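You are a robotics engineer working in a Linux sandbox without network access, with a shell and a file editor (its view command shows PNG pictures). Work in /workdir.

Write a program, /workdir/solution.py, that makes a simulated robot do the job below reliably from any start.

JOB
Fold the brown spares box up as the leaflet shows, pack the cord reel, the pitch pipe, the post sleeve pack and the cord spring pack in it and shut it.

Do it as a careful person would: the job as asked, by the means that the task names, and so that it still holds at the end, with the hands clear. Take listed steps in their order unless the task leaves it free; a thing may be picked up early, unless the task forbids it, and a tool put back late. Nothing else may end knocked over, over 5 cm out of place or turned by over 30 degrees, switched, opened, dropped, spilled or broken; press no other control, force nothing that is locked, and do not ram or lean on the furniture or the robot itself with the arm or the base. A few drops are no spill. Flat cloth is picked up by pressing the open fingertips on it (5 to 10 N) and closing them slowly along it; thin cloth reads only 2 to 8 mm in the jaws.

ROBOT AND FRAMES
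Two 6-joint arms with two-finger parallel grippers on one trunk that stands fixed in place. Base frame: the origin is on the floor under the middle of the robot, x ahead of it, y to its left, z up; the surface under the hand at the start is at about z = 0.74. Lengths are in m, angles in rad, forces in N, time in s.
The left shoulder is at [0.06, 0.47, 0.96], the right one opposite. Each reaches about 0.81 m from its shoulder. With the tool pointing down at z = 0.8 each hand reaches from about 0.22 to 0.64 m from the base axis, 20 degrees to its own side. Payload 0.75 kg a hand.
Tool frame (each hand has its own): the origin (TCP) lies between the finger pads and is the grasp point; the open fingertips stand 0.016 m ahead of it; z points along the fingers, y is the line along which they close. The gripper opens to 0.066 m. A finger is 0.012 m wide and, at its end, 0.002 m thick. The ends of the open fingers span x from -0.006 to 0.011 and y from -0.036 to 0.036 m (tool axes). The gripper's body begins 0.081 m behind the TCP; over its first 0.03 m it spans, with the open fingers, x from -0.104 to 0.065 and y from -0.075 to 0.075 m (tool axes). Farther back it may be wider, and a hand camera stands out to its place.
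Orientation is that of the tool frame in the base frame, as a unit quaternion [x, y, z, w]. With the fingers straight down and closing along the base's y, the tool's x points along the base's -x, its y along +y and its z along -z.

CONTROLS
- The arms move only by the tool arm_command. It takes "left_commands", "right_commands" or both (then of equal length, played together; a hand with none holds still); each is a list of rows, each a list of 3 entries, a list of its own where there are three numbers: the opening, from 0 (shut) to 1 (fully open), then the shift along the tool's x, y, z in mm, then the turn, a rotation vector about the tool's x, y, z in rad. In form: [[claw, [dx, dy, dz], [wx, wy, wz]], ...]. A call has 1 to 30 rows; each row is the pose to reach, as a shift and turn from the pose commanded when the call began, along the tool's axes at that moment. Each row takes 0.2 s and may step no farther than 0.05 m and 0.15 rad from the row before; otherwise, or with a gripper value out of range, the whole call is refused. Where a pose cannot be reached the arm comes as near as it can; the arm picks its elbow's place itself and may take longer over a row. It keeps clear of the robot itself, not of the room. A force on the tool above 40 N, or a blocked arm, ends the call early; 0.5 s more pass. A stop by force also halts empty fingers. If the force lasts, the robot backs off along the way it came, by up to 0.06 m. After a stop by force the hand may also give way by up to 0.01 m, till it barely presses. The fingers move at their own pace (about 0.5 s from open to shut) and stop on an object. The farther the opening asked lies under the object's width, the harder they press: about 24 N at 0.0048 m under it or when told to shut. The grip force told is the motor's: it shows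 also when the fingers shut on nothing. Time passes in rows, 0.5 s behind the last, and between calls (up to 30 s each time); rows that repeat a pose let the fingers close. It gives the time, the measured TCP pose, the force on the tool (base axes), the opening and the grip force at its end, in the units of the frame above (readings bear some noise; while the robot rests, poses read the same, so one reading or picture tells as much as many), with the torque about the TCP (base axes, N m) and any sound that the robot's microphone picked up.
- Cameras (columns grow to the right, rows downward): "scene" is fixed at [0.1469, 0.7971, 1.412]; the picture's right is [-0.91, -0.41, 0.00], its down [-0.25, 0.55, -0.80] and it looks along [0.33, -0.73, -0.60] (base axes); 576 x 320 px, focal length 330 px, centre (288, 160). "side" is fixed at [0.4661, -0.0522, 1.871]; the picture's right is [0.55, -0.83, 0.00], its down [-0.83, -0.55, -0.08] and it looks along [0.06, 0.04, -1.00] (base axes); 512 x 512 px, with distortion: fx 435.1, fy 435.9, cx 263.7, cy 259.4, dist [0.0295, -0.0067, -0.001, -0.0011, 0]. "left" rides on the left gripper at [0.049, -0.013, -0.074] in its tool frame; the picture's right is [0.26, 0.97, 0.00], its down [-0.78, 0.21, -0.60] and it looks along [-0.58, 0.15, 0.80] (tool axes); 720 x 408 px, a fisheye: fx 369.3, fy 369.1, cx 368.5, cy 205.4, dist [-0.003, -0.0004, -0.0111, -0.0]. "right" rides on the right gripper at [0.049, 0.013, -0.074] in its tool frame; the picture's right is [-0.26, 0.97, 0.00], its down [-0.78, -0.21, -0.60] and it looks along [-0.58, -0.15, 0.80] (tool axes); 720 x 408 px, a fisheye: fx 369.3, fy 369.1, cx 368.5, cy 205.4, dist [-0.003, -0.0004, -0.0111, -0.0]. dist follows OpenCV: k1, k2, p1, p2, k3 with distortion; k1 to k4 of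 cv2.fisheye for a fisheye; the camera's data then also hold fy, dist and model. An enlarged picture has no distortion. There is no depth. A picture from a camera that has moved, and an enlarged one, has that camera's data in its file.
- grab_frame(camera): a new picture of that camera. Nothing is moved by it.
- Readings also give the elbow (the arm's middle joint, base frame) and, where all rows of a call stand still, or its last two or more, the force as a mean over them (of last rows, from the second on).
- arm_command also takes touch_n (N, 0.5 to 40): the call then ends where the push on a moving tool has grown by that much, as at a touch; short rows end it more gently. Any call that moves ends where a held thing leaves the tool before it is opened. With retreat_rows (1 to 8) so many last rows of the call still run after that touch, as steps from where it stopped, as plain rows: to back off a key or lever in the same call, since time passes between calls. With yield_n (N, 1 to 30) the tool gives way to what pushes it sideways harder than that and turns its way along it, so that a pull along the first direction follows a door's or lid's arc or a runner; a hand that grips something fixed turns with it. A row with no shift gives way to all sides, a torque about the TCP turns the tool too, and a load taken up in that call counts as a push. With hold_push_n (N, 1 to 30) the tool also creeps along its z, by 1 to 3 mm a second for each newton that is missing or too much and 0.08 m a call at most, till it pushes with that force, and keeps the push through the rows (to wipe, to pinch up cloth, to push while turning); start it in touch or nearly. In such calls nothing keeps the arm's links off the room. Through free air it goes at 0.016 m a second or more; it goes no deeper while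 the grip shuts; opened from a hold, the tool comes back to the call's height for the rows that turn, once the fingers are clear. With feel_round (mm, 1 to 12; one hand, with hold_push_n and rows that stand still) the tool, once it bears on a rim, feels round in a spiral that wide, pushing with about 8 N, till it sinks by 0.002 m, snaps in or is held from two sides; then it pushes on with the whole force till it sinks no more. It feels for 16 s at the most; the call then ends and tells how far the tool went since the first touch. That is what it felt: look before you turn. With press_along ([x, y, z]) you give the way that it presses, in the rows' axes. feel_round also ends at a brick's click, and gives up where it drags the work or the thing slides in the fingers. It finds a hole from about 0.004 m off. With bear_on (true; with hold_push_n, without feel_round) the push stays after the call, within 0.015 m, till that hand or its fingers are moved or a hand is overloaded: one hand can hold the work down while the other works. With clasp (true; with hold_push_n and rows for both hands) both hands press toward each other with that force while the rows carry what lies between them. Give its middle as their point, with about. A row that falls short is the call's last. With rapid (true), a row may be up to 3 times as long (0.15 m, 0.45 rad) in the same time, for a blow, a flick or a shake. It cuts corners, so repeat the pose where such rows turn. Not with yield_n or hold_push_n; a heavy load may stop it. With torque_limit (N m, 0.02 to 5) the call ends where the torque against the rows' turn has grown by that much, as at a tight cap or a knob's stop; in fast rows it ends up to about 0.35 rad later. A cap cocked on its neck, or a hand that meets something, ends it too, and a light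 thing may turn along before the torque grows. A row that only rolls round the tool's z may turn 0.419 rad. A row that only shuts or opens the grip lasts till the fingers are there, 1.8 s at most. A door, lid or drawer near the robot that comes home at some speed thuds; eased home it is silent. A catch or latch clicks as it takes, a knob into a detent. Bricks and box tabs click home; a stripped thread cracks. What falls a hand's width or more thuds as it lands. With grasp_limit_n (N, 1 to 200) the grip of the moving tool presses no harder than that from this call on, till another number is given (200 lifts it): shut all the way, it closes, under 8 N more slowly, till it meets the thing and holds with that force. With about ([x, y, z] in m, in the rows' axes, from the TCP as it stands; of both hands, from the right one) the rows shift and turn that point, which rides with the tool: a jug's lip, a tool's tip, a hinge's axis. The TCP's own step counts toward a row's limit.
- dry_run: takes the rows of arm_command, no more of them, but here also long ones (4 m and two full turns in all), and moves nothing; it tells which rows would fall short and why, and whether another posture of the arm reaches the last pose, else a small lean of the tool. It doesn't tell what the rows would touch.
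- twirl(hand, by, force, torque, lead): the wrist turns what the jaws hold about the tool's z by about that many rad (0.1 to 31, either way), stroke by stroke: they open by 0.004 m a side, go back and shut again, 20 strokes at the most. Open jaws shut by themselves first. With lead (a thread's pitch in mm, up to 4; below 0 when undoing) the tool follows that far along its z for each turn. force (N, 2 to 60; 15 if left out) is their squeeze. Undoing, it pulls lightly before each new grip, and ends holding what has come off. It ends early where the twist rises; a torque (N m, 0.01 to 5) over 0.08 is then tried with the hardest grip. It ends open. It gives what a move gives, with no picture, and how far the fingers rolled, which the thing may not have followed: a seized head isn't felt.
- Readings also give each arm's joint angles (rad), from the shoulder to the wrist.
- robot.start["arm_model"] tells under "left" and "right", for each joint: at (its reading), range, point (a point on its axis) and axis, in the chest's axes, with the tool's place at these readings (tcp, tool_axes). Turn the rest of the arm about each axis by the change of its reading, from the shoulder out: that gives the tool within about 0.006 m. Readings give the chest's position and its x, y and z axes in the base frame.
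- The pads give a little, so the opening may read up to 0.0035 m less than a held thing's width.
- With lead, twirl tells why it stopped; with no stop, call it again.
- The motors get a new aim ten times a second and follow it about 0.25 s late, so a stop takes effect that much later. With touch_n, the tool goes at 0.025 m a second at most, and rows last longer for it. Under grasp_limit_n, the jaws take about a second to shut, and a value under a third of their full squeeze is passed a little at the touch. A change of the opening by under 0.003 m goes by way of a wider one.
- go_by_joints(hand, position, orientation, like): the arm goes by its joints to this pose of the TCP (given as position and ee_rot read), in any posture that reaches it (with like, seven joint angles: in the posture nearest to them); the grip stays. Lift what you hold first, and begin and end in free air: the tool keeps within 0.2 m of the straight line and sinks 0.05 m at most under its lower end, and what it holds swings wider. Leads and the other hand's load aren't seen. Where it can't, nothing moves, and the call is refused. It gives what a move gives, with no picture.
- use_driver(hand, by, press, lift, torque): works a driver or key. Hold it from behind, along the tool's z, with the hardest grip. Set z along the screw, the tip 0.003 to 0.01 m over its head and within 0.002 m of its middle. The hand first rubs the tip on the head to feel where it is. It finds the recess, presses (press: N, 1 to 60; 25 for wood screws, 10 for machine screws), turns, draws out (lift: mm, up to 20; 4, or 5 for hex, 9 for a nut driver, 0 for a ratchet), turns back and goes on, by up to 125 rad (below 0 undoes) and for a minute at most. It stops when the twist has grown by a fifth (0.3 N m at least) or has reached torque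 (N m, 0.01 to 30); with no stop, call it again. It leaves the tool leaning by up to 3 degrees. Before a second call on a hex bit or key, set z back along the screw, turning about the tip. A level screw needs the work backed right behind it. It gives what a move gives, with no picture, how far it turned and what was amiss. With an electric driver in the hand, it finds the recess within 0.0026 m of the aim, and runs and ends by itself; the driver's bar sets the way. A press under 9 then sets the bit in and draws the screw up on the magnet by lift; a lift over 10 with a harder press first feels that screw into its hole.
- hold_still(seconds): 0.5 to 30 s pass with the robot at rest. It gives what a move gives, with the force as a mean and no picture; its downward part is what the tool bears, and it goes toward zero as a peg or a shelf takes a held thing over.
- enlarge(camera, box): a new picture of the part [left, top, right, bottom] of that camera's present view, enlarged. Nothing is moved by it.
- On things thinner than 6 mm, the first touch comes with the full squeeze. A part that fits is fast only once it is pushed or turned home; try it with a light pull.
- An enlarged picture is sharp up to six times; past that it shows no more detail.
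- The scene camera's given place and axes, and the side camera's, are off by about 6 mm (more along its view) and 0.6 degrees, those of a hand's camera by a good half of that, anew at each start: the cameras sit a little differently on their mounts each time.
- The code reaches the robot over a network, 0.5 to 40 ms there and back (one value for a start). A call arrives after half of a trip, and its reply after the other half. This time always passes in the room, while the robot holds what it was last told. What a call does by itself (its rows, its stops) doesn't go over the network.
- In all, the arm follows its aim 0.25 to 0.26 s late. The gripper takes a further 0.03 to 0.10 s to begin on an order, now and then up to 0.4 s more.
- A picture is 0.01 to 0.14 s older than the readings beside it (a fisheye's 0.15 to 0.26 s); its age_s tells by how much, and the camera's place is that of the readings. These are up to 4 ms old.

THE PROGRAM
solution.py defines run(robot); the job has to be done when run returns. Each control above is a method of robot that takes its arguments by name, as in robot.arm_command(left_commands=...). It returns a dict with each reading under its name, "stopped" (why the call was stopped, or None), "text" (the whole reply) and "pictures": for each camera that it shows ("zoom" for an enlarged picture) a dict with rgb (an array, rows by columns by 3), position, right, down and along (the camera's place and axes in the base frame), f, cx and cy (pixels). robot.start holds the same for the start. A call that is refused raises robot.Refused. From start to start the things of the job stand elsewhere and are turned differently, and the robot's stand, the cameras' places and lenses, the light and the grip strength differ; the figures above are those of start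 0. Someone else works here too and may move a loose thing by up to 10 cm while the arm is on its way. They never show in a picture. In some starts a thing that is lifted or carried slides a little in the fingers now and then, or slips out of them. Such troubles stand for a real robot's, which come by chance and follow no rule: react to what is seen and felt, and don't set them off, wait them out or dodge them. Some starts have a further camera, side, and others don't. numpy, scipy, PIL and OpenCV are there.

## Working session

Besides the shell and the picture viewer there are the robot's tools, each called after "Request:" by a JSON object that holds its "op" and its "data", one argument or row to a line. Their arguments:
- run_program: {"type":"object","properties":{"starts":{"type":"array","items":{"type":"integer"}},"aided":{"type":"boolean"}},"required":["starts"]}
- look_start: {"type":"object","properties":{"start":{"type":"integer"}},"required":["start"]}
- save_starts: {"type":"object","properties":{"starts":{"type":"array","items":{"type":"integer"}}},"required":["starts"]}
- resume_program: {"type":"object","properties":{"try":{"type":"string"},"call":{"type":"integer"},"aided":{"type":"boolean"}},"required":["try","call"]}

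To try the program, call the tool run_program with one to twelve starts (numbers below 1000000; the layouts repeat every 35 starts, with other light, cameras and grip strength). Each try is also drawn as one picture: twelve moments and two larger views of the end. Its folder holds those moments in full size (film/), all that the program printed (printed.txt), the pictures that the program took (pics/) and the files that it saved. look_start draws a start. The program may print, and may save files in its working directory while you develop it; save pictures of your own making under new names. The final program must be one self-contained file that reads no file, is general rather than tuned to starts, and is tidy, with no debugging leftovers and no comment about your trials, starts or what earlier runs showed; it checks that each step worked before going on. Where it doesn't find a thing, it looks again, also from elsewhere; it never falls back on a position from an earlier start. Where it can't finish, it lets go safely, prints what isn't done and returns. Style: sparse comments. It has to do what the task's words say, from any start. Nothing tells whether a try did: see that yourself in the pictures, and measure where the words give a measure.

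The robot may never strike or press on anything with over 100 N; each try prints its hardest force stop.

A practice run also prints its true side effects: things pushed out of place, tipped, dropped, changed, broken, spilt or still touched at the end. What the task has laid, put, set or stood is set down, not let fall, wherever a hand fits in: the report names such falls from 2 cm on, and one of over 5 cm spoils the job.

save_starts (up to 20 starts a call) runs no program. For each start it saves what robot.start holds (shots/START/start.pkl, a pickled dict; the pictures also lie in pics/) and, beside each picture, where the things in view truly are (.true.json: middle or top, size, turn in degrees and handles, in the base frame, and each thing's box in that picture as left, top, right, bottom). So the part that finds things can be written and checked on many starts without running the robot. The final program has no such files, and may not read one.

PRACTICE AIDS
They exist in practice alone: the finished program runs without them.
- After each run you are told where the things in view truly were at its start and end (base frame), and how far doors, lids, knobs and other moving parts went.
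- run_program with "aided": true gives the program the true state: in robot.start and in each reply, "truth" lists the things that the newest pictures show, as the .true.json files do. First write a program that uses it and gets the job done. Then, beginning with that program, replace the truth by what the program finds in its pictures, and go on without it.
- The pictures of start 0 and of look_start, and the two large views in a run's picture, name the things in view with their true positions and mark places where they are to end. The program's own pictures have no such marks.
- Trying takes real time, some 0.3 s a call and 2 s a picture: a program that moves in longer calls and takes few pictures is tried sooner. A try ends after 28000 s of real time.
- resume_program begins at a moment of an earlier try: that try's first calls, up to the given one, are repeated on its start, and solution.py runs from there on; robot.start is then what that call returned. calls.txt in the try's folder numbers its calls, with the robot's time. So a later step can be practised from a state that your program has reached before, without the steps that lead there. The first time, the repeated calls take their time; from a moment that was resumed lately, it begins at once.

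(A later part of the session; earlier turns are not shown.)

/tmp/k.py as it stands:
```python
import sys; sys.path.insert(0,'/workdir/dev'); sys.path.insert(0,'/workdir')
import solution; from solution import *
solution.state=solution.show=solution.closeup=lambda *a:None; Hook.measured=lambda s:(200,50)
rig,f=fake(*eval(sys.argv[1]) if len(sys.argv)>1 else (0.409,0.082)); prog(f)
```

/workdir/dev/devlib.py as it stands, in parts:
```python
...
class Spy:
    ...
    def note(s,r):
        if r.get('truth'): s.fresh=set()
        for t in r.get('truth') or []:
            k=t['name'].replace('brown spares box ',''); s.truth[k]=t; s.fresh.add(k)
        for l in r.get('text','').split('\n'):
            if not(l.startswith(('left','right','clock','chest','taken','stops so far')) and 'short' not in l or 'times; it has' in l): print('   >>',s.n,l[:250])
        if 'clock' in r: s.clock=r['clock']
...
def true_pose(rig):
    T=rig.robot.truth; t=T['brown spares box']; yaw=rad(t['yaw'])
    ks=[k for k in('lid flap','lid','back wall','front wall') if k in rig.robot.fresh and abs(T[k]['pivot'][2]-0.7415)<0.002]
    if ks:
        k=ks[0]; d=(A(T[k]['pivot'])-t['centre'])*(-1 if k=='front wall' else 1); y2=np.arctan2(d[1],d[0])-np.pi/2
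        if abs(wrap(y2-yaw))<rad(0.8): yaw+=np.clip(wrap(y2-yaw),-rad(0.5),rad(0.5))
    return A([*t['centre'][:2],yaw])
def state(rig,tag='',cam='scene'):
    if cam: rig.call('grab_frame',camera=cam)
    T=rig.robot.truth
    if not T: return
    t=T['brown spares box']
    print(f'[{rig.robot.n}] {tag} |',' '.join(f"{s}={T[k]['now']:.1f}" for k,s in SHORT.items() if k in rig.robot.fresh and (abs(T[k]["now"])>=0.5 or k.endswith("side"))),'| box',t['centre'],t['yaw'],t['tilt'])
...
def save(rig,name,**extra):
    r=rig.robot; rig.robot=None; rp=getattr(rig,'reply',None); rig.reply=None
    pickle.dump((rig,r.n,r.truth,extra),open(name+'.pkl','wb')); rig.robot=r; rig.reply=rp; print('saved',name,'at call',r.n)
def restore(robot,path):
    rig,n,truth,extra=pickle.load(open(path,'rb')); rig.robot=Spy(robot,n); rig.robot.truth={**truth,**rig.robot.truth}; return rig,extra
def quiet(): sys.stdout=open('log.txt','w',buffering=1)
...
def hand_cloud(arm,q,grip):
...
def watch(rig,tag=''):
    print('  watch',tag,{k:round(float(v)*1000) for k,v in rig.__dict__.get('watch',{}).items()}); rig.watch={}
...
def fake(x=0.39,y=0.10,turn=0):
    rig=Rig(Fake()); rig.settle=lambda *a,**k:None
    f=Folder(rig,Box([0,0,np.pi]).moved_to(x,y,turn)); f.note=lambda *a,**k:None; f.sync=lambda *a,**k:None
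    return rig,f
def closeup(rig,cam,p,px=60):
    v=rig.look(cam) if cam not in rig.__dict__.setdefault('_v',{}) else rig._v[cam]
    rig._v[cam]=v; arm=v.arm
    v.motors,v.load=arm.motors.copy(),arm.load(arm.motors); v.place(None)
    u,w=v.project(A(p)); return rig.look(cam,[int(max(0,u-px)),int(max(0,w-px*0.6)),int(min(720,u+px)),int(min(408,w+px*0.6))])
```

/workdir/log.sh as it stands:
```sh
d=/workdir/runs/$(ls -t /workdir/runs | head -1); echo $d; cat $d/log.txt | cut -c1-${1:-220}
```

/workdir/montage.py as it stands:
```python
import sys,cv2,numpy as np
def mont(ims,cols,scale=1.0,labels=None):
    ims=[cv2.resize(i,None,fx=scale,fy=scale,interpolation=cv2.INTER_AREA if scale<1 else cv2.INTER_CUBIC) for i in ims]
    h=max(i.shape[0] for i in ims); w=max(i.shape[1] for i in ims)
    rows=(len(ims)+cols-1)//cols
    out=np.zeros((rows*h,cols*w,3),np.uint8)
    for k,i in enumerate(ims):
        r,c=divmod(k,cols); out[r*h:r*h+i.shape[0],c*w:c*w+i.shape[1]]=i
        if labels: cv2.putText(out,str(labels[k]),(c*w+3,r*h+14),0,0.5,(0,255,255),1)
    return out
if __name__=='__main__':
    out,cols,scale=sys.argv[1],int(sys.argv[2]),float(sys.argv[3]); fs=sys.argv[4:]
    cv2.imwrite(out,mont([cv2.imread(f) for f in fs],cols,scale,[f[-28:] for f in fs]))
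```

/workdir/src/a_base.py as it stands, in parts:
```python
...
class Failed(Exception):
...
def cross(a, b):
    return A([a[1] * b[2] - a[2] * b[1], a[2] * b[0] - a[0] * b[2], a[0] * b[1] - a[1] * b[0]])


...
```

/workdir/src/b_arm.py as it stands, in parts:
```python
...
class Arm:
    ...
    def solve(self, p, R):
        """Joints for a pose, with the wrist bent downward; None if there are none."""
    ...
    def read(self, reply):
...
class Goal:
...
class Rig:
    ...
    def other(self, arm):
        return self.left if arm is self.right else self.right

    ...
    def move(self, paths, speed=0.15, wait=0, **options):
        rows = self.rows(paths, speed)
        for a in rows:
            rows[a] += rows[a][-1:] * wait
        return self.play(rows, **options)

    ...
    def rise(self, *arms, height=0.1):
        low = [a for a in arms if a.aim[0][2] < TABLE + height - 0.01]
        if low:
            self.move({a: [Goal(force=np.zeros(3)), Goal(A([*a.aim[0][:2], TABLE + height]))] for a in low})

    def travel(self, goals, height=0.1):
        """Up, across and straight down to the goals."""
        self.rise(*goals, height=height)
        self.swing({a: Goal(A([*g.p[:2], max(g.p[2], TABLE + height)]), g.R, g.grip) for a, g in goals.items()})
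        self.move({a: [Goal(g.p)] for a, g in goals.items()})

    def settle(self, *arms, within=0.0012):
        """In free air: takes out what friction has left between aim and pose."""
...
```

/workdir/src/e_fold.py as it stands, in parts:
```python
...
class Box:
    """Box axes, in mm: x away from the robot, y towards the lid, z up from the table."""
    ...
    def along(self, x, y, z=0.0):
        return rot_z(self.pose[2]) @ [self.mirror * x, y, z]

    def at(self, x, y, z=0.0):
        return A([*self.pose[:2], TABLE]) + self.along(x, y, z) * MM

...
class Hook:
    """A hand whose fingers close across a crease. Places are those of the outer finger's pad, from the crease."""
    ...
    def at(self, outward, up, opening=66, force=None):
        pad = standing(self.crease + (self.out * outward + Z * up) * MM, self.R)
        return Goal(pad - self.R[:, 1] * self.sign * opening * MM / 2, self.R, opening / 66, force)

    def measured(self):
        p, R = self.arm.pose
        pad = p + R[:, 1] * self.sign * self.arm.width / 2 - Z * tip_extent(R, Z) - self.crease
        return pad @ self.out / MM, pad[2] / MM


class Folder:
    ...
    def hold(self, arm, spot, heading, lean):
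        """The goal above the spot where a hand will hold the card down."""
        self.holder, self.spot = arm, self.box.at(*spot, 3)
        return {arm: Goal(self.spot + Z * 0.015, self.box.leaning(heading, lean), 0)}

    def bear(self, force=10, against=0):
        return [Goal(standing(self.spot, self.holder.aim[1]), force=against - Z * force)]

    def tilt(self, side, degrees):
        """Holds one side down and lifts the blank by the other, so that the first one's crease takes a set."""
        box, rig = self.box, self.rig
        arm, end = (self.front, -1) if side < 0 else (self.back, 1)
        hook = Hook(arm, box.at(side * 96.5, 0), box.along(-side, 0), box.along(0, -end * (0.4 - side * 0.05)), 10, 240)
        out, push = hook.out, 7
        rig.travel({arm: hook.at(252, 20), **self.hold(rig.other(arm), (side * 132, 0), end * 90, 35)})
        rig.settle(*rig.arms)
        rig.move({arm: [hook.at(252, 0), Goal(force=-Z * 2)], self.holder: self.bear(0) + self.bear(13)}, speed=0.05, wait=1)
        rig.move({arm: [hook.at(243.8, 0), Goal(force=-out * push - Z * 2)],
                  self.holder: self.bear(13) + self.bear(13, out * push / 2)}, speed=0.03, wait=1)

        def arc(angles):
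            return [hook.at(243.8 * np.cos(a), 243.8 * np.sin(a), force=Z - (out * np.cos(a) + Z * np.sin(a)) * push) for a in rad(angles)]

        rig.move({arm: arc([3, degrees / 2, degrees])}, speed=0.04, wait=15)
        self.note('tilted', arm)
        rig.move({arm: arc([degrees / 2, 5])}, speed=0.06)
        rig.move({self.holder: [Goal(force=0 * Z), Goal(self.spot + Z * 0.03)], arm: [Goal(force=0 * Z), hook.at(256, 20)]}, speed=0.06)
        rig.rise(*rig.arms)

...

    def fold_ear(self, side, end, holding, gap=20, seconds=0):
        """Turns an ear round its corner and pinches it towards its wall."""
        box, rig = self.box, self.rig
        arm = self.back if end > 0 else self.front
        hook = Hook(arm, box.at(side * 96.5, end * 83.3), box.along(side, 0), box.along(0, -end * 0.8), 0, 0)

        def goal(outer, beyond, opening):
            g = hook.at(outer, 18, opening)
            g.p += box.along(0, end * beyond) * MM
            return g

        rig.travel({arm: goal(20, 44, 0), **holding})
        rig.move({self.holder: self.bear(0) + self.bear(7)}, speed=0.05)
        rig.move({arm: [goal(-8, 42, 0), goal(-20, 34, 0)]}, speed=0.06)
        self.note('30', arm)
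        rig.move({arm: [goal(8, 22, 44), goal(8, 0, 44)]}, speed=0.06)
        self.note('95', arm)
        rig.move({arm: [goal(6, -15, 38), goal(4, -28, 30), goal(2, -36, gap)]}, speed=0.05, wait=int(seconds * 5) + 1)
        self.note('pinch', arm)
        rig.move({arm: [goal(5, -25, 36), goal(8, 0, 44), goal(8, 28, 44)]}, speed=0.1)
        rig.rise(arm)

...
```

```bash
cd /workdir && python3 - <<'E'
import re
s=open('src/e_fold.py').read()
a=s.index("    def tilt(self"); b=s.index("    def fold_ear(")
new='''    def catch_edge(self, hook, length, pushes=(7, 8, 10), rise=12):
        """Pushes a pad against an edge that lies on the table and lifts it a little by friction."""
        rig, arm = self.rig, hook.arm
        for push in pushes:
            rig.move({arm: [hook.at(length + 8, 12, force=0 * Z), hook.at(length + 8, 0), Goal(force=-Z * 2)],
                      self.holder: self.bear(self.holder.force @ -Z) + self.bear(13)}, speed=0.05)
            rig.move({arm: [hook.at(length, 0), Goal(force=-hook.out * push - Z * 2)],
                      self.holder: self.bear(13) + self.bear(13, hook.out * push / 2)}, speed=0.03, wait=1)
            before = hook.measured()[0]
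            rig.move({arm: [hook.at(np.sqrt(length ** 2 - rise ** 2), rise, force=Z - hook.out * push)]}, speed=0.01, wait=1)
            print('catch', push, before, hook.measured())
            if hook.measured()[0] > before - 5:
                return push
        raise Failed('the edge of the card slips off the finger')

    def tilt(self, side, degrees):
        """Holds one side down and lifts the blank by the other, so that the first one's crease takes a set."""
        box, rig = self.box, self.rig
        arm, end = (self.front, -1) if side < 0 else (self.back, 1)
        hook = Hook(arm, box.at(side * 96.5, 0), box.along(-side, 0), box.along(0, -end * (0.4 - side * 0.05)), 11, 240)
        rig.travel({arm: hook.at(252, 20), **self.hold(rig.other(arm), (side * 132, 0), end * 90, 35)})
        rig.settle(*rig.arms)
        push = self.catch_edge(hook, 243.8)

        def arc(angles):
            return [hook.at(243.8 * np.cos(a), 243.8 * np.sin(a), force=Z - (hook.out * np.cos(a) + Z * np.sin(a)) * push)
                    for a in rad(angles)]

        rig.move({arm: arc([degrees / 2, degrees])}, speed=0.04, wait=15)
        self.note('tilted', arm)
        rig.move({arm: arc([degrees / 2, 5])}, speed=0.06)
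        rig.move({self.holder: [Goal(force=0 * Z), Goal(self.spot + Z * 0.03)], arm: [Goal(force=0 * Z), hook.at(256, 20)]}, speed=0.06)
        rig.rise(*rig.arms)

    def fold_flat(self, arm, hinge, out, length, slant, holding, top=175, seconds=0):
        """Hooks a panel that stands a little off the table and lays it over, while the other hand holds the card down."""
        box, rig = self.box, self.rig
        hook = Hook(arm, box.at(*hinge), box.along(*out), box.along(*slant), 10, length)
        rig.travel({arm: hook.at(length + 7, 20), **holding})
        rig.settle(*rig.arms)

        def behind(angle, r, force):
            c, s = np.cos(rad(angle)), np.sin(rad(angle))
            return hook.at(r * c + 1.5 * s, r * s + 1.5 - 1.5 * c, force=force * (Z * c - hook.out * s))

        push = -hook.out * 7
        rig.move({arm: [hook.at(length + 7, 0), Goal(force=-Z * 2)], self.holder: self.bear(0) + self.bear(13)}, speed=0.05, wait=1)
        rig.move({arm: [hook.at(length - 1, 0), Goal(force=push - Z * 2)], self.holder: self.bear(13) + self.bear(13, -push / 2)}, speed=0.03, wait=1)
        self.note('pushed', arm)
        path = [hook.at(length * np.cos(rad(a)) - 1, length * np.sin(rad(a)) - low, force=push + Z) for a, low in ((20, 5), (35, 7), (50, 10))]
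        rig.move({arm: path[:1]}, speed=0.015)
        self.note('20', arm)
        rig.move({arm: path[1:]}, speed=0.04)
        self.note('50', arm)
        path = [behind(angle, length - 14, 4) for angle in [*range(70, top, 15), top]]
        rig.move({arm: path[:3]}, speed=0.06)
        self.note('100', arm)
        rig.move({arm: path[3:], self.holder: self.bear(10)}, speed=0.08, wait=int(seconds * 5))
        self.note('top', arm, None)
        rig.move({arm: [behind(angle, length - 10, 0) for angle in (150, 125, 100, 75)]}, speed=0.15)
        rig.rise(*rig.arms)

'''
open('src/e_fold.py','w').write(s[:a]+new+s[b:])
E
cat > solution.py <<'E'
import sys; sys.path.insert(0,'/workdir/dev')
from devlib import *
def prog(f):
    rig=f.rig
    f.tilt(1,18); f.sync(); watch(rig)
    f.tilt(-1,22); f.sync(); watch(rig)
    if not isinstance(rig.robot,Fake): save(rig,'a',box=f.box.pose)
    f.fold_flat(f.front,(96.5,-15),(1,0),50.8,(0,0.45),f.hold(f.back,(-55,15),-90,40),seconds=1); f.sync(); watch(rig)
    f.fold_flat(f.back,(-96.5,15),(-1,0),50.8,(0,-0.4),f.hold(f.front,(55,-15),90,40),seconds=1); f.sync(); watch(rig)
def run(robot):
    quiet(); rig,ex_=restore(robot,'/workdir/runs/021_start5/a.pkl')
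    f=Folder(rig,Box(ex_['box'])); prog(f); save(rig,'b',box=f.box.pose)
E
python3 /tmp/k.py
```

```text
catch 7 200 (200, 50)
  watch  {'hands': 86, 'plat': 12, '-foot': -583, 'body z': 43, 'elbow': 104, 'q4': 62}Traceback (most recent call last):
  File "/tmp/k.py", line 4, in <module>
    rig,f=fake(*eval(sys.argv[1]) if len(sys.argv)>1 else (0.409,0.082)); prog(f)
                                                                          ~~~~^^^
  File "/workdir/solution.py", line 6, in prog
    f.tilt(-1,22); f.sync(); watch(rig)
    ~~~~~~^^^^^^^
  File "<string>", line 597, in tilt
  File "<string>", line 579, in catch_edge
  File "<string>", line 264, in move
  File "<string>", line 222, in rows
devlib.Failed: the left hand does not reach [0.532 0.084 0.748]
```

```bash
cd /workdir && sed -i 's/-end \* (0.4 - side \* 0.05)), 11, 240)/-end * (0.4 - side * 0.05)), 9 + 2 * side, 240)/' src/e_fold.py && python3 /tmp/k.py
```

```text
catch 7 200 (200, 50)
  watch  {'hands': 86, 'plat': 12, '-foot': -583, 'body z': 43, 'elbow': 104, 'q4': 62}
catch 7 200 (200, 50)
  watch  {'hands': 9000, 'plat': 22, '-foot': -582, 'body z': 43, 'elbow': 68, 'q4': 38}
  watch  {'hands': 42, 'plat': 86, '-foot': -586, 'body z': 34, 'elbow': 69, 'q4': 47}
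  watch  {'hands': 38, 'plat': 15, '-foot': -509, 'body z': 34, 'elbow': 113, 'q4': 52}
```

Request:
{"op": "resume_program", "data": {
  "try": "021_start5",
  "call": 76,
  "aided": true
}}

```text
start 5: the program crashed; ended at 126 s after 32 calls; force stops 0; side effects: spares box right side is still touched; picture: runs/032_start5/film.png
truly, at the start (base frame, m): brown spares box middle [0.419, 0.119, 0.741], turned -172.0 degrees; cord reel middle [0.348, 0.378, 0.751], turned 176.0 degrees; brown spares box inside top [0.419, 0.117, 0.743], turned -172.0 degrees; pitch pipe middle [0.539, 0.362, 0.749], turned -23.0 degrees; post sleeve pack middle [0.317, -0.304, 0.75], turned -81.0 degrees; cord spring pack middle [0.388, -0.306, 0.749], turned -107.0 degrees; brown spares box right lid wing middle [0.34, -0.117, 0.741], turned to 0.0 degrees (shut 90.0, open 0.0); brown spares box right back ear middle [0.314, -0.009, 0.741], turned to 0.0 degrees (shut 90.0, open 0.0); brown spares box lid middle [0.45, -0.098, 0.741], turned to 0.0 degrees (shut 90.0, open 0.0); brown spares box back wall middle [0.435, 0.008, 0.741], turned to -0.0 degrees (shut 90.0, open 0.0); brown spares box front wall middle [0.403, 0.23, 0.741], turned to -0.0 degrees (shut 90.0, open 0.0); brown spares box wall top middle [0.398, 0.259, 0.741], turned to -0.0 degrees (shut 90.0, open 0.0); brown spares box right front ear middle [0.282, 0.213, 0.741], turned to -0.0 degrees (shut 90.0, open 0.0); brown spares box inner wall middle [0.394, 0.287, 0.741], turned to -0.0 degrees (shut 90.0, open 0.0); brown spares box lid flap middle [0.465, -0.199, 0.741], turned to 0.0 degrees (shut 90.0, open 0.0); brown spares box right side middle [0.298, 0.102, 0.741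], turned to 0.0 degrees (shut 90.0, open 0.0)
truly, at the end (base frame, m): brown spares box middle [0.409, 0.085, 0.741], turned -177.0 degrees; cord reel middle [0.348, 0.378, 0.751], turned 176.0 degrees; brown spares box inside top [0.409, 0.084, 0.743], turned -177.0 degrees; pitch pipe middle [0.539, 0.362, 0.749], turned -23.0 degrees; post sleeve pack middle [0.317, -0.304, 0.75], turned -81.0 degrees; cord spring pack middle [0.388, -0.306, 0.749], turned -107.0 degrees; brown spares box right side middle [0.287, 0.08, 0.741], turned to -0.1 degrees (shut 90.0, open 0.0); brown spares box left side middle [0.531, 0.091, 0.742], turned to -0.0 degrees (shut 90.0, open 0.0); brown spares box right back ear middle [0.292, -0.032, 0.742], turned to 0.5 degrees (shut 90.0, open 0.0); brown spares box left back ear middle [0.536, -0.021, 0.742], turned to 0.2 degrees (shut 90.0, open 0.0); brown spares box left front ear middle [0.526, 0.203, 0.742], turned to 0.2 degrees (shut 90.0, open 0.0); brown spares box right front ear middle [0.282, 0.192, 0.742], turned to 0.1 degrees (shut 90.0, open 0.0); brown spares box back wall middle [0.414, -0.027, 0.741], turned to 0.0 degrees (shut 90.0, open 0.0); brown spares box front wall middle [0.404, 0.198, 0.742], turned to 0.0 degrees (shut 90.0, open 0.0); brown spares box wall top middle [0.403, 0.226, 0.742], turned to -0.0 degrees (shut 90.0, open 0.0); brown spares box inner wall middle [0.401, 0.255, 0.742], turned to -0.0 degrees (shut 90.0, open 0.0)
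truly, parts that move: brown spares box right lid wing turns from 90 (shut) to 0 (open) degrees: 0 at the start, 0 to 0.4 on the way, 0.3 at the end; brown spares box right back ear turns from 90 (shut) to 0 (open) degrees: 0 at the start, 0 to 0.5 on the way, 0.5 at the end; brown spares box lid turns from 90 (shut) to 0 (open) degrees: 0 at the start, 0 to 0 on the way, 0 at the end; brown spares box back wall turns from 90 (shut) to 0 (open) degrees: -0 at the start, -0 to 0.5 on the way, 0 at the end; brown spares box front wall turns from 90 (shut) to 0 (open) degrees: -0 at the start, -0 to -0 on the way, 0 at the end; brown spares box wall top turns from 90 (shut) to 0 (open) degrees: -0 at the start, -0 to -0 on the way, -0 at the end; brown spares box right front ear turns from 90 (shut) to 0 (open) degrees: -0 at the start, -0 to 0.1 on the way, 0.1 at the end; brown spares box inner wall turns from 90 (shut) to 0 (open) degrees: -0 at the start, -0 to -0 on the way, -0 at the end
Traceback (most recent call last):
  File "solution.py", line 12, in run
    f=Folder(rig,Box(ex_['box'])); prog(f); save(rig,'b',box=f.box.pose)
                                   ~~~~^^^
  File "solution.py", line 6, in prog
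    f.tilt(-1,22); f.sync(); watch(rig)
    ~~~~~~^^^^^^^
  File "<string>", line 597, in tilt
  File "<string>", line 588, in catch_edge
devlib.Failed: the edge of the card slips off the finger
```

```bash
cd /workdir && ./log.sh
```

```text
/workdir/runs/032_start5
catch 7 245.45772340902477 (np.float64(224.99958791286653), np.float64(12.742905856996778))
catch 8 245.20794797704713 (np.float64(244.78928370567277), np.float64(6.786778457850695))
  tilted: p [-83.9  10.6  80.4] err [19.1  8.6 -2.8] F [-0. -0. -3.] w 65.9 [90]  | RS=0.4 LS=-0.1 | box [0.41, 0.083, 0.741] -178.0 0
[94] sync | RS=0.4 LS=-0.0 | box [0.409, 0.083, 0.742] -178.0 0
  watch  {'hands': 21, 'plat': 14, '-foot': -580, 'body z': 43, 'elbow': 109, 'q4': 61}
catch 7 243.09723781089008 (np.float64(225.4918323870936), np.float64(6.066845607550997))
catch 8 242.6505332606613 (np.float64(222.82874718839045), np.float64(4.808650111719603))
catch 10 242.392502282465 (np.float64(219.11592563063846), np.float64(3.5721384467870543))
```

```bash
cd /workdir
cat > solution.py <<'E'
import sys; sys.path.insert(0,'/workdir/dev')
from devlib import *
def trial(f,arm,slant,lean,down,push=6):
    box,rig=f.box,f.rig
    hook=Hook(arm,box.at(0,-86.6),box.along(0,-1),box.along(slant,0),lean,107); out=hook.out; at=hook.at; L=106.7
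    rig.move({arm:[at(L+14,15,force=0*Z),at(L+14,0),Goal(force=-Z*down)]},speed=0.05,wait=1)
    o0,u0=hook.measured()
    rig.move({arm:[at(L-3,0,force=-Z*down-out*down*0.7),at(L-12,0,force=-Z*down-out*(down*0.7+2))]},speed=0.02,wait=1)
    o1,u1=hook.measured()
    print(f'sl{slant} ln{lean} d{down}: o {o0-L:.1f} {o1-L:.1f} u {u0:.1f} {u1:.1f} F',arm.felt.round(0),end=' '); state(rig,'','side')
    rig.move({arm:[Goal(force=0*Z),at(L+14,10)]},speed=0.06)
    if rig.robot.truth: f.box=Box(true_pose(rig))
def prog(f):
    rig=f.rig; arm=f.front; box=f.box
    hook=Hook(arm,box.at(0,-86.6),box.along(0,-1),0*Z,45,107)
    rig.travel({arm:hook.at(125,20),**f.hold(f.back,(0,0),-90,35)}); rig.settle(*rig.arms)
    rig.move({f.holder:f.bear(0)+f.bear(13)},speed=0.05)
    for lean in (45,57):
        for slant in (0,0.25):
            for down in (4,10): trial(f,arm,slant,lean,down)
    watch(rig)
def run(robot):
    quiet(); rig,ex_=restore(robot,'/workdir/runs/021_start5/a.pkl')
    f=Folder(rig,Box(ex_['box'])); prog(f)
E
python3 /tmp/k.py | tail -3
```

```text
sl0 ln45 d4: o 93.3 93.3 u 50.0 50.0 F [0 0 0] sl0 ln45 d10: o 93.3 93.3 u 50.0 50.0 F [0 0 0] sl0.25 ln45 d4: o 93.3 93.3 u 50.0 50.0 F [0 0 0] sl0.25 ln45 d10: o 93.3 93.3 u 50.0 50.0 F [0 0 0] sl0 ln57 d4: o 93.3 93.3 u 50.0 50.0 F [0 0 0] sl0 ln57 d10: o 93.3 93.3 u 50.0 50.0 F [0 0 0] sl0.25 ln57 d4: o 93.3 93.3 u 50.0 50.0 F [0 0 0] sl0.25 ln57 d10: o 93.3 93.3 u 50.0 50.0 F [0 0 0]   watch  {'hands': 9000, 'plat': 132, '-foot': -485, 'body z': 16, 'elbow': 100, 'q4': 68}
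```

Request:
{"op": "resume_program", "data": {
  "try": "021_start5",
  "call": 76,
  "aided": true
}}

```text
start 5: the program ran to its end; ended at 119 s after 38 calls; force stops 8, the hardest at 47 N; side effects: spares box is still touched; picture: runs/033_start5/film.png
truly, at the start (base frame, m): brown spares box middle [0.419, 0.119, 0.741], turned -172.0 degrees; cord reel middle [0.348, 0.378, 0.751], turned 176.0 degrees; brown spares box inside top [0.419, 0.117, 0.743], turned -172.0 degrees; pitch pipe middle [0.539, 0.362, 0.749], turned -23.0 degrees; post sleeve pack middle [0.317, -0.304, 0.75], turned -81.0 degrees; cord spring pack middle [0.388, -0.306, 0.749], turned -107.0 degrees; brown spares box right lid wing middle [0.34, -0.117, 0.741], turned to 0.0 degrees (shut 90.0, open 0.0); brown spares box right back ear middle [0.314, -0.009, 0.741], turned to 0.0 degrees (shut 90.0, open 0.0); brown spares box lid middle [0.45, -0.098, 0.741], turned to 0.0 degrees (shut 90.0, open 0.0); brown spares box back wall middle [0.435, 0.008, 0.741], turned to -0.0 degrees (shut 90.0, open 0.0); brown spares box front wall middle [0.403, 0.23, 0.741], turned to -0.0 degrees (shut 90.0, open 0.0); brown spares box wall top middle [0.398, 0.259, 0.741], turned to -0.0 degrees (shut 90.0, open 0.0); brown spares box right front ear middle [0.282, 0.213, 0.741], turned to -0.0 degrees (shut 90.0, open 0.0); brown spares box inner wall middle [0.394, 0.287, 0.741], turned to -0.0 degrees (shut 90.0, open 0.0); brown spares box lid flap middle [0.465, -0.199, 0.741], turned to 0.0 degrees (shut 90.0, open 0.0); brown spares box right side middle [0.298, 0.102, 0.741], turned to 0.0 degrees (shut 90.0, open 0.0)
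truly, at the end (base frame, m): brown spares box middle [0.41, 0.083, 0.741], turned -178.0 degrees; cord reel middle [0.348, 0.378, 0.751], turned 176.0 degrees; brown spares box inside top [0.41, 0.081, 0.743], turned -178.0 degrees; pitch pipe middle [0.539, 0.362, 0.749], turned -23.0 degrees; post sleeve pack middle [0.317, -0.304, 0.75], turned -81.0 degrees; cord spring pack middle [0.388, -0.306, 0.749], turned -107.0 degrees; brown spares box inner wall middle [0.404, 0.252, 0.742], turned to -0.0 degrees (shut 90.0, open 0.0); brown spares box wall top middle [0.405, 0.224, 0.742], turned to -0.0 degrees (shut 90.0, open 0.0); brown spares box front wall middle [0.406, 0.195, 0.742], turned to 0.1 degrees (shut 90.0, open 0.0); brown spares box back wall middle [0.414, -0.029, 0.741], turned to 0.0 degrees (shut 90.0, open 0.0); brown spares box left side middle [0.532, 0.087, 0.742], turned to 0.2 degrees (shut 90.0, open 0.0); brown spares box right side middle [0.288, 0.079, 0.742], turned to 0.2 degrees (shut 90.0, open 0.0); brown spares box right front ear middle [0.284, 0.191, 0.742], turned to 0.0 degrees (shut 90.0, open 0.0); brown spares box left back ear middle [0.536, -0.024, 0.742], turned to 0.1 degrees (shut 90.0, open 0.0); brown spares box right back ear middle [0.292, -0.033, 0.742], turned to 0.1 degrees (shut 90.0, open 0.0); brown spares box left front ear middle [0.528, 0.2, 0.742], turned to 0.0 degrees (shut 90.0, open 0.0)
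truly, parts that move: brown spares box right lid wing turns from 90 (shut) to 0 (open) degrees: 0 at the start, 0 to 0.4 on the way, 0.4 at the end; brown spares box right back ear turns from 90 (shut) to 0 (open) degrees: 0 at the start, 0 to 0.1 on the way, 0.1 at the end; brown spares box lid turns from 90 (shut) to 0 (open) degrees: 0 at the start, 0 to 0 on the way, 0 at the end; brown spares box back wall turns from 90 (shut) to 0 (open) degrees: -0 at the start, -0 to 0.2 on the way, 0 at the end; brown spares box front wall turns from 90 (shut) to 0 (open) degrees: -0 at the start, -0 to 0.1 on the way, 0.1 at the end; brown spares box wall top turns from 90 (shut) to 0 (open) degrees: -0 at the start, -0 to -0 on the way, -0 at the end; brown spares box right front ear turns from 90 (shut) to 0 (open) degrees: -0 at the start, -0 to -0 on the way, 0 at the end; brown spares box inner wall turns from 90 (shut) to 0 (open) degrees: -0 at the start, -0 to -0 on the way, -0 at the end
```

```bash
cd /workdir && ./log.sh
```

```text
/workdir/runs/033_start5
   >> 84 stopped in row 9 (left hand): the force on the tool passed its limit at 40 N (the readings are from after the stop); the commanded pose is now the measured one
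sl0 ln45 d4: o 13.7 1.7 u 0.1 0.2 F [ 0. -0.  1.] [85]  | RS=0.2 LS=0.2 | box [0.409, 0.082, 0.741] -178.0 0
   >> 88 stopped in row 5 (left hand): the force on the tool passed its limit at 45 N (the readings are from after the stop); the commanded pose is now the measured one
sl0 ln45 d10: o 17.1 16.9 u 0.0 0.3 F [-2.  2.  5.] [89]  | RS=0.2 LS=0.2 | box [0.409, 0.082, 0.741] -178.0 0
   >> 92 stopped in row 5 (left hand): the force on the tool passed its limit at 42 N (the readings are from after the stop); the commanded pose is now the measured one
sl0.25 ln45 d4: o 15.9 15.0 u 0.4 0.4 F [-1. -1.  3.] [93]  | RS=0.2 LS=0.2 | box [0.41, 0.082, 0.741] -178.0 0
   >> 96 stopped in row 5 (left hand): the force on the tool passed its limit at 47 N (the readings are from after the stop); the commanded pose is now the measured one
sl0.25 ln45 d10: o 17.2 17.3 u 0.1 0.3 F [-3.  2.  7.] [97]  | RS=0.2 LS=0.2 | box [0.41, 0.083, 0.741] -178.0 0
   >> 100 stopped in row 7 (left hand): the force on the tool passed its limit at 40 N (the readings are from after the stop); the commanded pose is now the measured one
sl0 ln57 d4: o 16.8 10.0 u -0.1 0.3 F [ 0. -1.  2.] [101]  | RS=0.2 LS=0.2 | box [0.41, 0.083, 0.741] -178.0 0
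   >> 104 stopped in row 6 (left hand): the force on the tool passed its limit at 46 N (the readings are from after the stop); the commanded pose is now the measured one
sl0 ln57 d10: o 18.0 17.9 u -0.0 0.0 F [-1.  1.  5.] [105]  | RS=0.2 LS=0.2 | box [0.41, 0.083, 0.741] -178.0 0
   >> 108 stopped in row 6 (left hand): the force on the tool passed its limit at 40 N (the readings are from after the stop); the commanded pose is now the measured one
sl0.25 ln57 d4: o 16.6 12.7 u 0.2 0.5 F [-0. -3.  2.] [109]  | RS=0.2 LS=0.2 | box [0.41, 0.083, 0.741] -178.0 0
   >> 112 stopped in row 4 (left hand): the force on the tool passed its limit at 46 N (the readings are from after the stop); the commanded pose is now the measured one
sl0.25 ln57 d10: o 18.1 18.2 u 0.2 0.1 F [-2.  3.  6.] [113]  | RS=0.2 LS=0.2 | box [0.41, 0.083, 0.741] -178.0 0
  watch  {'hands': 21, 'plat': 117, '-foot': -480, 'body z': 16, 'elbow': 98, 'q4': 64}
```

```bash
cd /workdir
cat > solution.py <<'E'
import sys; sys.path.insert(0,'/workdir/dev')
from devlib import *
def trial(f,arm,side,slant,N,mode):
    box,rig=f.box,f.rig
    hook=Hook(arm,box.at(side*96.5,111),box.along(side,0),box.along(0,-slant),0,50); out=hook.out; at=hook.at
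    def pr(t,cam=None):
        o,u=hook.measured(); print(f'  {t}: o {o:.1f} u {u:.1f} w {arm.width*1000:.1f} F',arm.felt.round(0),end=' '); state(rig,'',cam) if cam else print()
    print('trial',side,slant,N,mode)
    rig.move({arm:[at(64,15,force=0*Z)]},speed=0.05); rig.settle(arm)
    rig.move({arm:[at(64,3),Goal(force=-Z*2)]},speed=0.03,wait=1); pr('on')
    rig.move({arm:[at(69.2,0,force=-Z*2+out*3)]},speed=0.01,wait=1); pr('slit')
    closeup(rig,arm.name,hook.crease,80)
    rig.move({arm:[at(50,0,47,force=-Z*1)]},speed=0.02,wait=1); pr('47')
    g=at(48.8,0,45.6,force=-Z*1); g.grip=0
    rig.move({arm:[g]},wait=5,grasp_limit_n=N); pr('shut')
    for a in (8,16,25,35):
        p=g.p; R=g.R
        if mode=='ear':
            o=box.at(0,83.3,1.5); T=rot(cross(box.along(0,1),Z)*rad(a)); G=Goal(o+T@(p-o),None,0,0*Z)
        else:
            o=box.at(side*96.5,0,1.5); T=rot(cross(out,Z)*rad(a)); G=Goal(o+T@(p-o),T@R,0,0*Z)
        rig.move({arm:[G]},speed=0.04,wait=1); pr(a,'side')
        if arm.width<0.03: break
    rig.move({arm:[Goal(grip=1)]},wait=2,grasp_limit_n=200)
    rig.move({arm:[at(64,40)]},speed=0.05); state(rig,'after','side')
    if rig.robot.truth: f.box=Box(true_pose(rig))
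def prog(f):
    rig=f.rig; arm=f.back; box=f.box
    hook=Hook(arm,box.at(-96.5,111),box.along(-1,0),box.along(0,-0.15),0,50)
    rig.travel({arm:hook.at(64,20),**f.hold(f.front,(0,-30),90,35)}); rig.settle(*rig.arms)
    rig.move({f.holder:f.bear(0)+f.bear(8)},speed=0.05)
    trial(f,arm,-1,0.1,12,'side')
    watch(rig)
def run(robot):
    quiet(); rig,ex_=restore(robot,'/workdir/runs/021_start5/a.pkl')
    f=Folder(rig,Box(ex_['box'])); prog(f)
E
python3 /tmp/k.py | tail -3
```

```text
  47: o 200.0 u 50.0 w 47.0 F [0 0 0] 
  shut: o 200.0 u 50.0 w 0.0 F [0 0 0] 
  8: o 200.0 u 50.0 w 0.0 F [0 0 0]   watch  {'hands': 61, 'plat': 21, '-foot': -451, 'body z': 43, 'elbow': 143, 'q4': 57}
```

Request:
{"op": "resume_program", "data": {
  "try": "021_start5",
  "call": 76,
  "aided": true
}}

```text
start 5: the program ran to its end; ended at 99 s after 22 calls; force stops 0; side effects: none; picture: runs/034_start5/film.png
truly, at the start (base frame, m): brown spares box middle [0.419, 0.119, 0.741], turned -172.0 degrees; cord reel middle [0.348, 0.378, 0.751], turned 176.0 degrees; brown spares box inside top [0.419, 0.117, 0.743], turned -172.0 degrees; pitch pipe middle [0.539, 0.362, 0.749], turned -23.0 degrees; post sleeve pack middle [0.317, -0.304, 0.75], turned -81.0 degrees; cord spring pack middle [0.388, -0.306, 0.749], turned -107.0 degrees; brown spares box right lid wing middle [0.34, -0.117, 0.741], turned to 0.0 degrees (shut 90.0, open 0.0); brown spares box right back ear middle [0.314, -0.009, 0.741], turned to 0.0 degrees (shut 90.0, open 0.0); brown spares box lid middle [0.45, -0.098, 0.741], turned to 0.0 degrees (shut 90.0, open 0.0); brown spares box back wall middle [0.435, 0.008, 0.741], turned to -0.0 degrees (shut 90.0, open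 0.0); brown spares box front wall middle [0.403, 0.23, 0.741], turned to -0.0 degrees (shut 90.0, open 0.0); brown spares box wall top middle [0.398, 0.259, 0.741], turned to -0.0 degrees (shut 90.0, open 0.0); brown spares box right front ear middle [0.282, 0.213, 0.741], turned to -0.0 degrees (shut 90.0, open 0.0); brown spares box inner wall middle [0.394, 0.287, 0.741], turned to -0.0 degrees (shut 90.0, open 0.0); brown spares box lid flap middle [0.465, -0.199, 0.741], turned to 0.0 degrees (shut 90.0, open 0.0); brown spares box right side middle [0.298, 0.102, 0.741], turned to 0.0 degrees (shut 90.0, open 0.0)
truly, at the end (base frame, m): brown spares box middle [0.414, 0.084, 0.741], turned -177.0 degrees; cord reel middle [0.348, 0.378, 0.751], turned 176.0 degrees; brown spares box inside top [0.414, 0.083, 0.743], turned -177.0 degrees; pitch pipe middle [0.539, 0.362, 0.749], turned -23.0 degrees; post sleeve pack middle [0.317, -0.304, 0.75], turned -81.0 degrees; cord spring pack middle [0.388, -0.306, 0.749], turned -107.0 degrees; brown spares box right back ear middle [0.297, -0.033, 0.742], turned to 0.1 degrees (shut 90.0, open 0.0); brown spares box front wall middle [0.409, 0.197, 0.742], turned to 0.0 degrees (shut 90.0, open 0.0); brown spares box wall top middle [0.408, 0.225, 0.742], turned to -0.0 degrees (shut 90.0, open 0.0); brown spares box right lid wing middle [0.313, -0.143, 0.742], turned to 0.4 degrees (shut 90.0, open 0.0); brown spares box right side middle [0.292, 0.079, 0.742], turned to 0.1 degrees (shut 90.0, open 0.0); brown spares box left side middle [0.536, 0.09, 0.742], turned to 0.2 degrees (shut 90.0, open 0.0); brown spares box inner wall middle [0.406, 0.254, 0.742], turned to -0.0 degrees (shut 90.0, open 0.0);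 brown spares box back wall middle [0.419, -0.028, 0.742], turned to 0.0 degrees (shut 90.0, open 0.0); brown spares box right front ear middle [0.287, 0.191, 0.742], turned to 0.0 degrees (shut 90.0, open 0.0); brown spares box left front ear middle [0.531, 0.202, 0.742], turned to 0.0 degrees (shut 90.0, open 0.0)
truly, parts that move: brown spares box right lid wing turns from 90 (shut) to 0 (open) degrees: 0 at the start, 0 to 0.4 on the way, 0.4 at the end; brown spares box right back ear turns from 90 (shut) to 0 (open) degrees: 0 at the start, 0 to 1.8 on the way, 0.1 at the end; brown spares box lid turns from 90 (shut) to 0 (open) degrees: 0 at the start, 0 to 0 on the way, 0 at the end; brown spares box back wall turns from 90 (shut) to 0 (open) degrees: -0 at the start, -0 to 0.1 on the way, 0 at the end; brown spares box front wall turns from 90 (shut) to 0 (open) degrees: -0 at the start, -0 to 0.1 on the way, 0 at the end; brown spares box wall top turns from 90 (shut) to 0 (open) degrees: -0 at the start, -0 to -0 on the way, -0 at the end; brown spares box right front ear turns from 90 (shut) to 0 (open) degrees: -0 at the start, -0 to -0 on the way, 0 at the end; brown spares box inner wall turns from 90 (shut) to 0 (open) degrees: -0 at the start, -0 to -0 on the way, -0 at the end
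```

```bash
cd /workdir && ./log.sh; ls runs/034_start5/pics
```

```text
/workdir/runs/034_start5
trial -1 0.1 12 side
  on: o 64.3 u 2.2 w 65.9 F [-2. -4.  4.] 
  slit: o 64.3 u 1.5 w 65.9 F [10.  6.  9.] 
  47: o 54.9 u -0.5 w 46.3 F [-10. -13.   8.] 
  shut: o 53.6 u -0.3 w 44.7 F [ -9. -10.  10.] 
  8: o 53.4 u 5.8 w 44.8 F [-10. -14.   4.] [91]  | RS=8.0 LS=0.2 | box [0.408, 0.081, 0.741] -179.0 0
  16: o 51.9 u 12.2 w 44.9 F [-11. -15.   5.] [93]  | RS=14.1 LS=0.2 RBE=1.8 | box [0.408, 0.081, 0.741] -179.0 0
   >> 94 stopped in row 4 (right hand): the held thing left the tool; the commanded pose is now the measured one
  25: o 36.5 u 15.3 w 25.3 F [-1. -1.  0.] [95]  | RS=0.0 LS=0.2 | box [0.409, 0.081, 0.741] -179.0 0
[98] after | RS=0.1 LS=0.2 | box [0.414, 0.084, 0.741] -177.0 0
  watch  {'hands': 21, 'plat': 26, '-foot': -466, 'body z': 43, 'elbow': 120, 'q4': 54}
093_side.json
093_side.png
105_right.json
105_right.png
106_zoom.json
106_zoom.png
111_side.json
111_side.png
113_side.json
113_side.png
115_side.json
115_side.png
119_side.json
119_side.png
```

```bash
cd /workdir && python3 montage.py v/m.png 2 1 runs/034_start5/pics/105_right.png runs/034_start5/pics/106_zoom.png && python3 -c "
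from PIL import Image; print(Image.open('/workdir/v/m.png').size)"
```

```text
(1440, 720)
```

View /workdir/v/m.png

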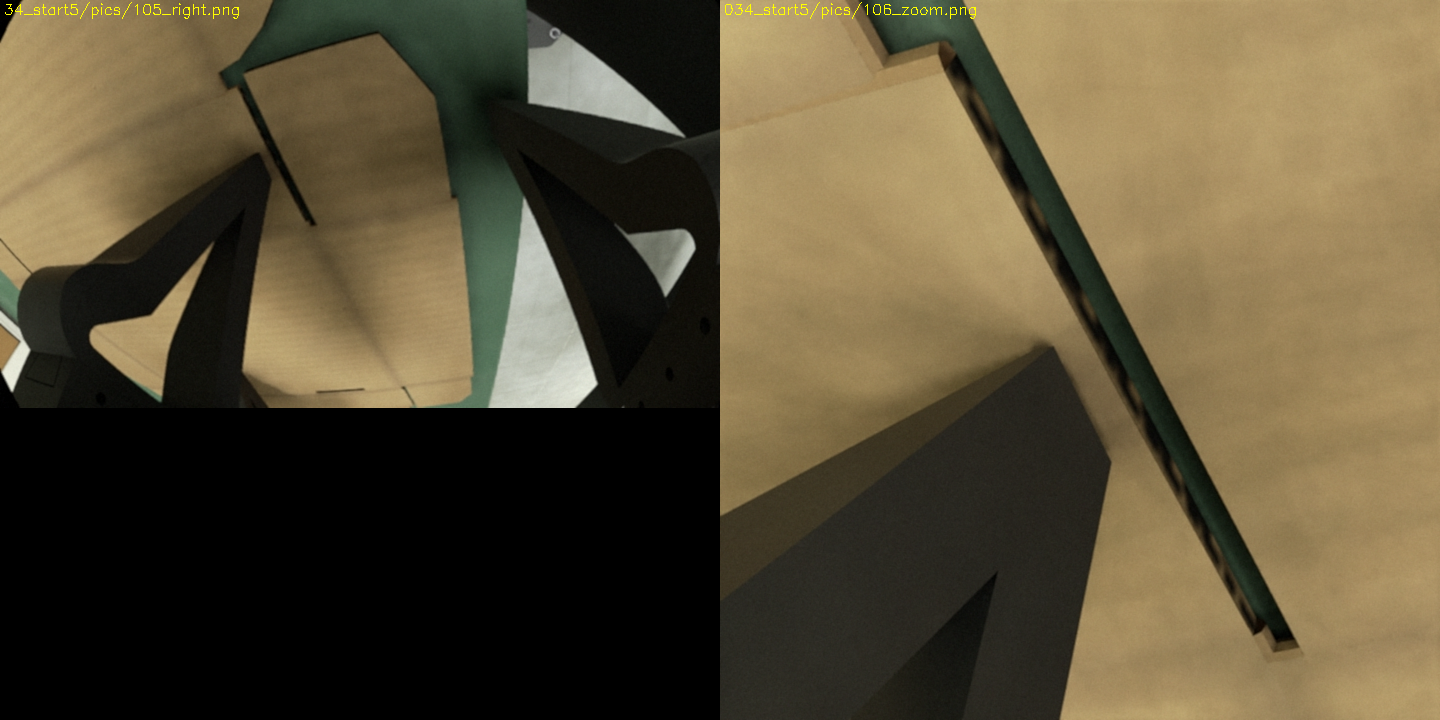

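```bash
cd /workdir
python3 - <<'E'
s=open('/workdir/src/e_fold.py').read()
a=s.index("    def catch_edge(self"); b=s.index("    def fold_flat(")
new='''    def start_side(self, side, ear=55, degrees=45):
        """Pinches a back ear across its width, one finger in the slit, and turns the side up with it."""
        box, rig, arm = self.box, self.rig, self.back
        hook = Hook(arm, box.at(side * 96.5, 109), box.along(side, 0), box.along(0, -0.25 - 0.12 * side), 0, 50)
        rig.travel({arm: hook.at(52.5, 12, 52), **self.hold(self.front, (side * 55, -45), 90, 35)})
        rig.settle(*rig.arms)
        rig.move({arm: [hook.at(52.5, 3, 52), hook.at(52.5, 0, 52, -Z * 2)], self.holder: self.bear(0) + self.bear(9)}, speed=0.03, wait=1)
        self.note('on', arm, None)
        held = hook.at(48.8, 0, 45.6)
        rig.go(arm, held.p, grip=0, wait=4, grasp_limit_n=12)
        self.note('shut', arm)

        def goal(ear, degrees):
            p, R = held.p, held.R
            for at, axis, angle in ((box.at(0, 83.3, 1.5), cross(box.along(0, 1), Z), ear),
                                    (box.at(side * 96.5, 0, 1.5), cross(hook.out, Z), degrees)):
                turn = rot(axis * rad(angle))
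                p = at + turn @ (p - at)
            return Goal(p, turn @ R, force=0 * Z)

        for e, d in ((20, 0), (40, 0), (ear, 0), (ear, 15), (ear, 30), (ear, degrees)):
            rig.move({arm: [goal(e, d)]}, speed=0.04, wait=1)
            self.note((e, d), arm)
        rig.move({arm: [Goal()]}, wait=5)
        rig.move({arm: [goal(ear, 25), goal(ear - 15, 20)]}, speed=0.06)
        rig.go(arm, grip=1, wait=2, grasp_limit_n=200)
        rig.rise(*rig.arms)

'''
open('/workdir/src/e_fold.py','w').write(s[:a]+new+s[b:])
E
cat > solution.py <<'E'
import sys; sys.path.insert(0,'/workdir/dev')
from devlib import *
def prog(f):
    rig=f.rig
    f.start_side(1); f.sync(); watch(rig)
    f.start_side(-1); f.sync(); watch(rig)
    if not isinstance(rig.robot,Fake): save(rig,'a',box=f.box.pose)
def run(robot):
    quiet(); rig,ex_=restore(robot,'/workdir/runs/021_start5/a.pkl')
    f=Folder(rig,Box(ex_['box'])); prog(f)
E
python3 /tmp/k.py | tail -3
```

```text
Traceback (most recent call last):
  File "/tmp/k.py", line 4, in <module>
    rig,f=fake(*eval(sys.argv[1]) if len(sys.argv)>1 else (0.409,0.082)); prog(f)
                                                                          ~~~~^^^
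  File "/workdir/solution.py", line 5, in prog
    f.start_side(1); f.sync(); watch(rig)
    ~~~~~~~~~~~~^^^
  File "<string>", line 579, in start_side
  File "<string>", line 297, in travel
  File "<string>", line 277, in swing
devlib.Failed: the right hand does not reach [ 0.532 -0.027  0.84 ]
```

```bash
cd /workdir && sed -i 's/box.along(0, -0.25 - 0.12 \* side), 0, 50)/box.along(0, -0.45 - 0.2 * side), 0, 50)/' src/e_fold.py && python3 /tmp/k.py | tail -3
```

```text
Traceback (most recent call last):
  File "/tmp/k.py", line 4, in <module>
    rig,f=fake(*eval(sys.argv[1]) if len(sys.argv)>1 else (0.409,0.082)); prog(f)
                                                                          ~~~~^^^
  File "/workdir/solution.py", line 5, in prog
    f.start_side(1); f.sync(); watch(rig)
    ~~~~~~~~~~~~^^^
  File "<string>", line 596, in start_side
  File "<string>", line 264, in move
  File "<string>", line 222, in rows
devlib.Failed: the right hand does not reach [ 0.517 -0.015  0.774]
```

```bash
cd /workdir && cat > /tmp/t.py <<'E'
import sys; sys.path.insert(0,'/workdir/dev')
from devlib import *
rig,f=fake(0.409,0.082); box=f.box; arm=f.back
import devlib
for side in (1,-1):
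  for sign in (1,-1):
    hook=Hook(arm,box.at(side*96.5,109),box.along(side,0),box.along(0,-0.45-0.2*side),0,50); print('auto',hook.sign,hook.roll); hook.sign=sign; hook.lean(0)
    held=hook.at(48.8,0,45.6)
    for e,d in((0,0),(55,0),(55,15),(55,30),(55,45)):
        p,R=held.p,held.R
        for at,axis,angle in((box.at(0,83.3,1.5),cross(box.along(0,1),Z),e),(box.at(side*96.5,0,1.5),cross(hook.out,Z),d)):
            turn=rot(axis*rad(angle)); p=at+turn@(p-at)
        lo,hi=Q_LOW.copy(),Q_HIGH.copy(); Q_LOW[:]=-9; Q_HIGH[:]=9
        q=arm.solve(p,turn@R); Q_LOW[:]=lo; Q_HIGH[:]=hi
        print(side,sign,e,d,q if q is None else q.round(2), q is not None and hand_cloud(arm,q,0.7)[84:,2].min()-TABLE)
E
python3 /tmp/t.py
```

```text
auto -1 {1: np.float64(1.8381991836523317), -1: np.float64(1.2824476455172096)}
1 1 0 0 [0.6  1.11 0.86 0.6  0.91 1.86] 0.03299275630142995
1 1 55 0 [0.62 1.11 0.8  0.57 0.96 1.92] 0.053290223937482284
1 1 55 15 [0.68 0.93 1.16 0.57 0.56 1.75] 0.052560791030918375
1 1 55 30 [0.74 0.84 1.41 0.69 0.19 1.52] 0.048351649597544344
1 1 55 45 [ 0.81  0.82  1.57 -2.87  0.19 -1.3 ] 0.030329959520035032
auto -1 {1: np.float64(1.8381991836523317), -1: np.float64(1.2824476455172096)}
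1 -1 0 0 [ 0.61  1.12  0.84  0.59  0.93 -1.26] 0.04326369060111279
1 -1 55 0 [ 0.63  1.12  0.76  0.56  0.98 -1.2 ] 0.06356115823716513
1 -1 55 15 [ 0.68  0.93  1.15  0.56  0.57 -1.36] 0.060411199370279944
1 -1 55 30 [ 0.75  0.84  1.4   0.63  0.19 -1.56] 0.053246539621670586
1 -1 55 45 [ 0.82  0.82  1.56 -2.81  0.18  1.79] 0.03148605439515606
auto 1 {1: np.float64(0.6984490575578997), -1: np.float64(2.4291735893499427)}
-1 1 0 0 [ 1.05  0.68  1.64  0.21  0.62 -0.68] 0.07179054501075444
-1 1 55 0 [ 1.06  0.66  1.6   0.19  0.68 -0.64] 0.09286185046121609
-1 1 55 15 [ 0.95  0.75  1.42  0.43  0.97 -0.83] 0.08871349471763845
-1 1 55 30 [ 0.86  0.89  1.2   0.58  1.27 -0.88] 0.07208487639408767
-1 1 55 45 [ 0.79  1.09  0.91  0.72  1.57 -0.84] 0.044488244195567184
auto 1 {1: np.float64(0.6984490575578997), -1: np.float64(2.4291735893499427)}
-1 -1 0 0 [1.04 0.67 1.67 0.22 0.6  2.45] 0.0773688643865903
-1 -1 55 0 [1.05 0.65 1.62 0.19 0.67 2.48] 0.09844016983705195
-1 -1 55 15 [0.95 0.73 1.45 0.44 0.95 2.3 ] 0.09416845164132126
-1 -1 55 30 [0.86 0.88 1.23 0.59 1.25 2.25] 0.0714547503562748
-1 -1 55 45 [0.79 1.07 0.95 0.72 1.56 2.29] 0.04397374844013979
```

```bash
cd /workdir && sed -i 's/box.along(0, -0.45 - 0.2 \* side), 0, 50)/box.along(0, -0.7 - 0.2 * side), 0, 50)/; s/ear=55, degrees=45/ear=50, degrees=30/; s/(ear, 15), (ear, 30), (ear, degrees)/(ear, 10), (ear, 20), (ear, degrees)/; s/\[goal(ear, 25), goal(ear - 15, 20)\]/[goal(ear, 15), goal(ear - 20, 12)]/' src/e_fold.py && python3 /tmp/k.py | tail -3
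```

```text
  watch  {'hands': 9000, 'plat': 150, '-foot': -579, 'body z': 28, 'elbow': 92, 'q4': 28}
  watch  {'hands': 68, 'plat': 31, '-foot': -467, 'body z': 43, 'elbow': 131, 'q4': 38}
```

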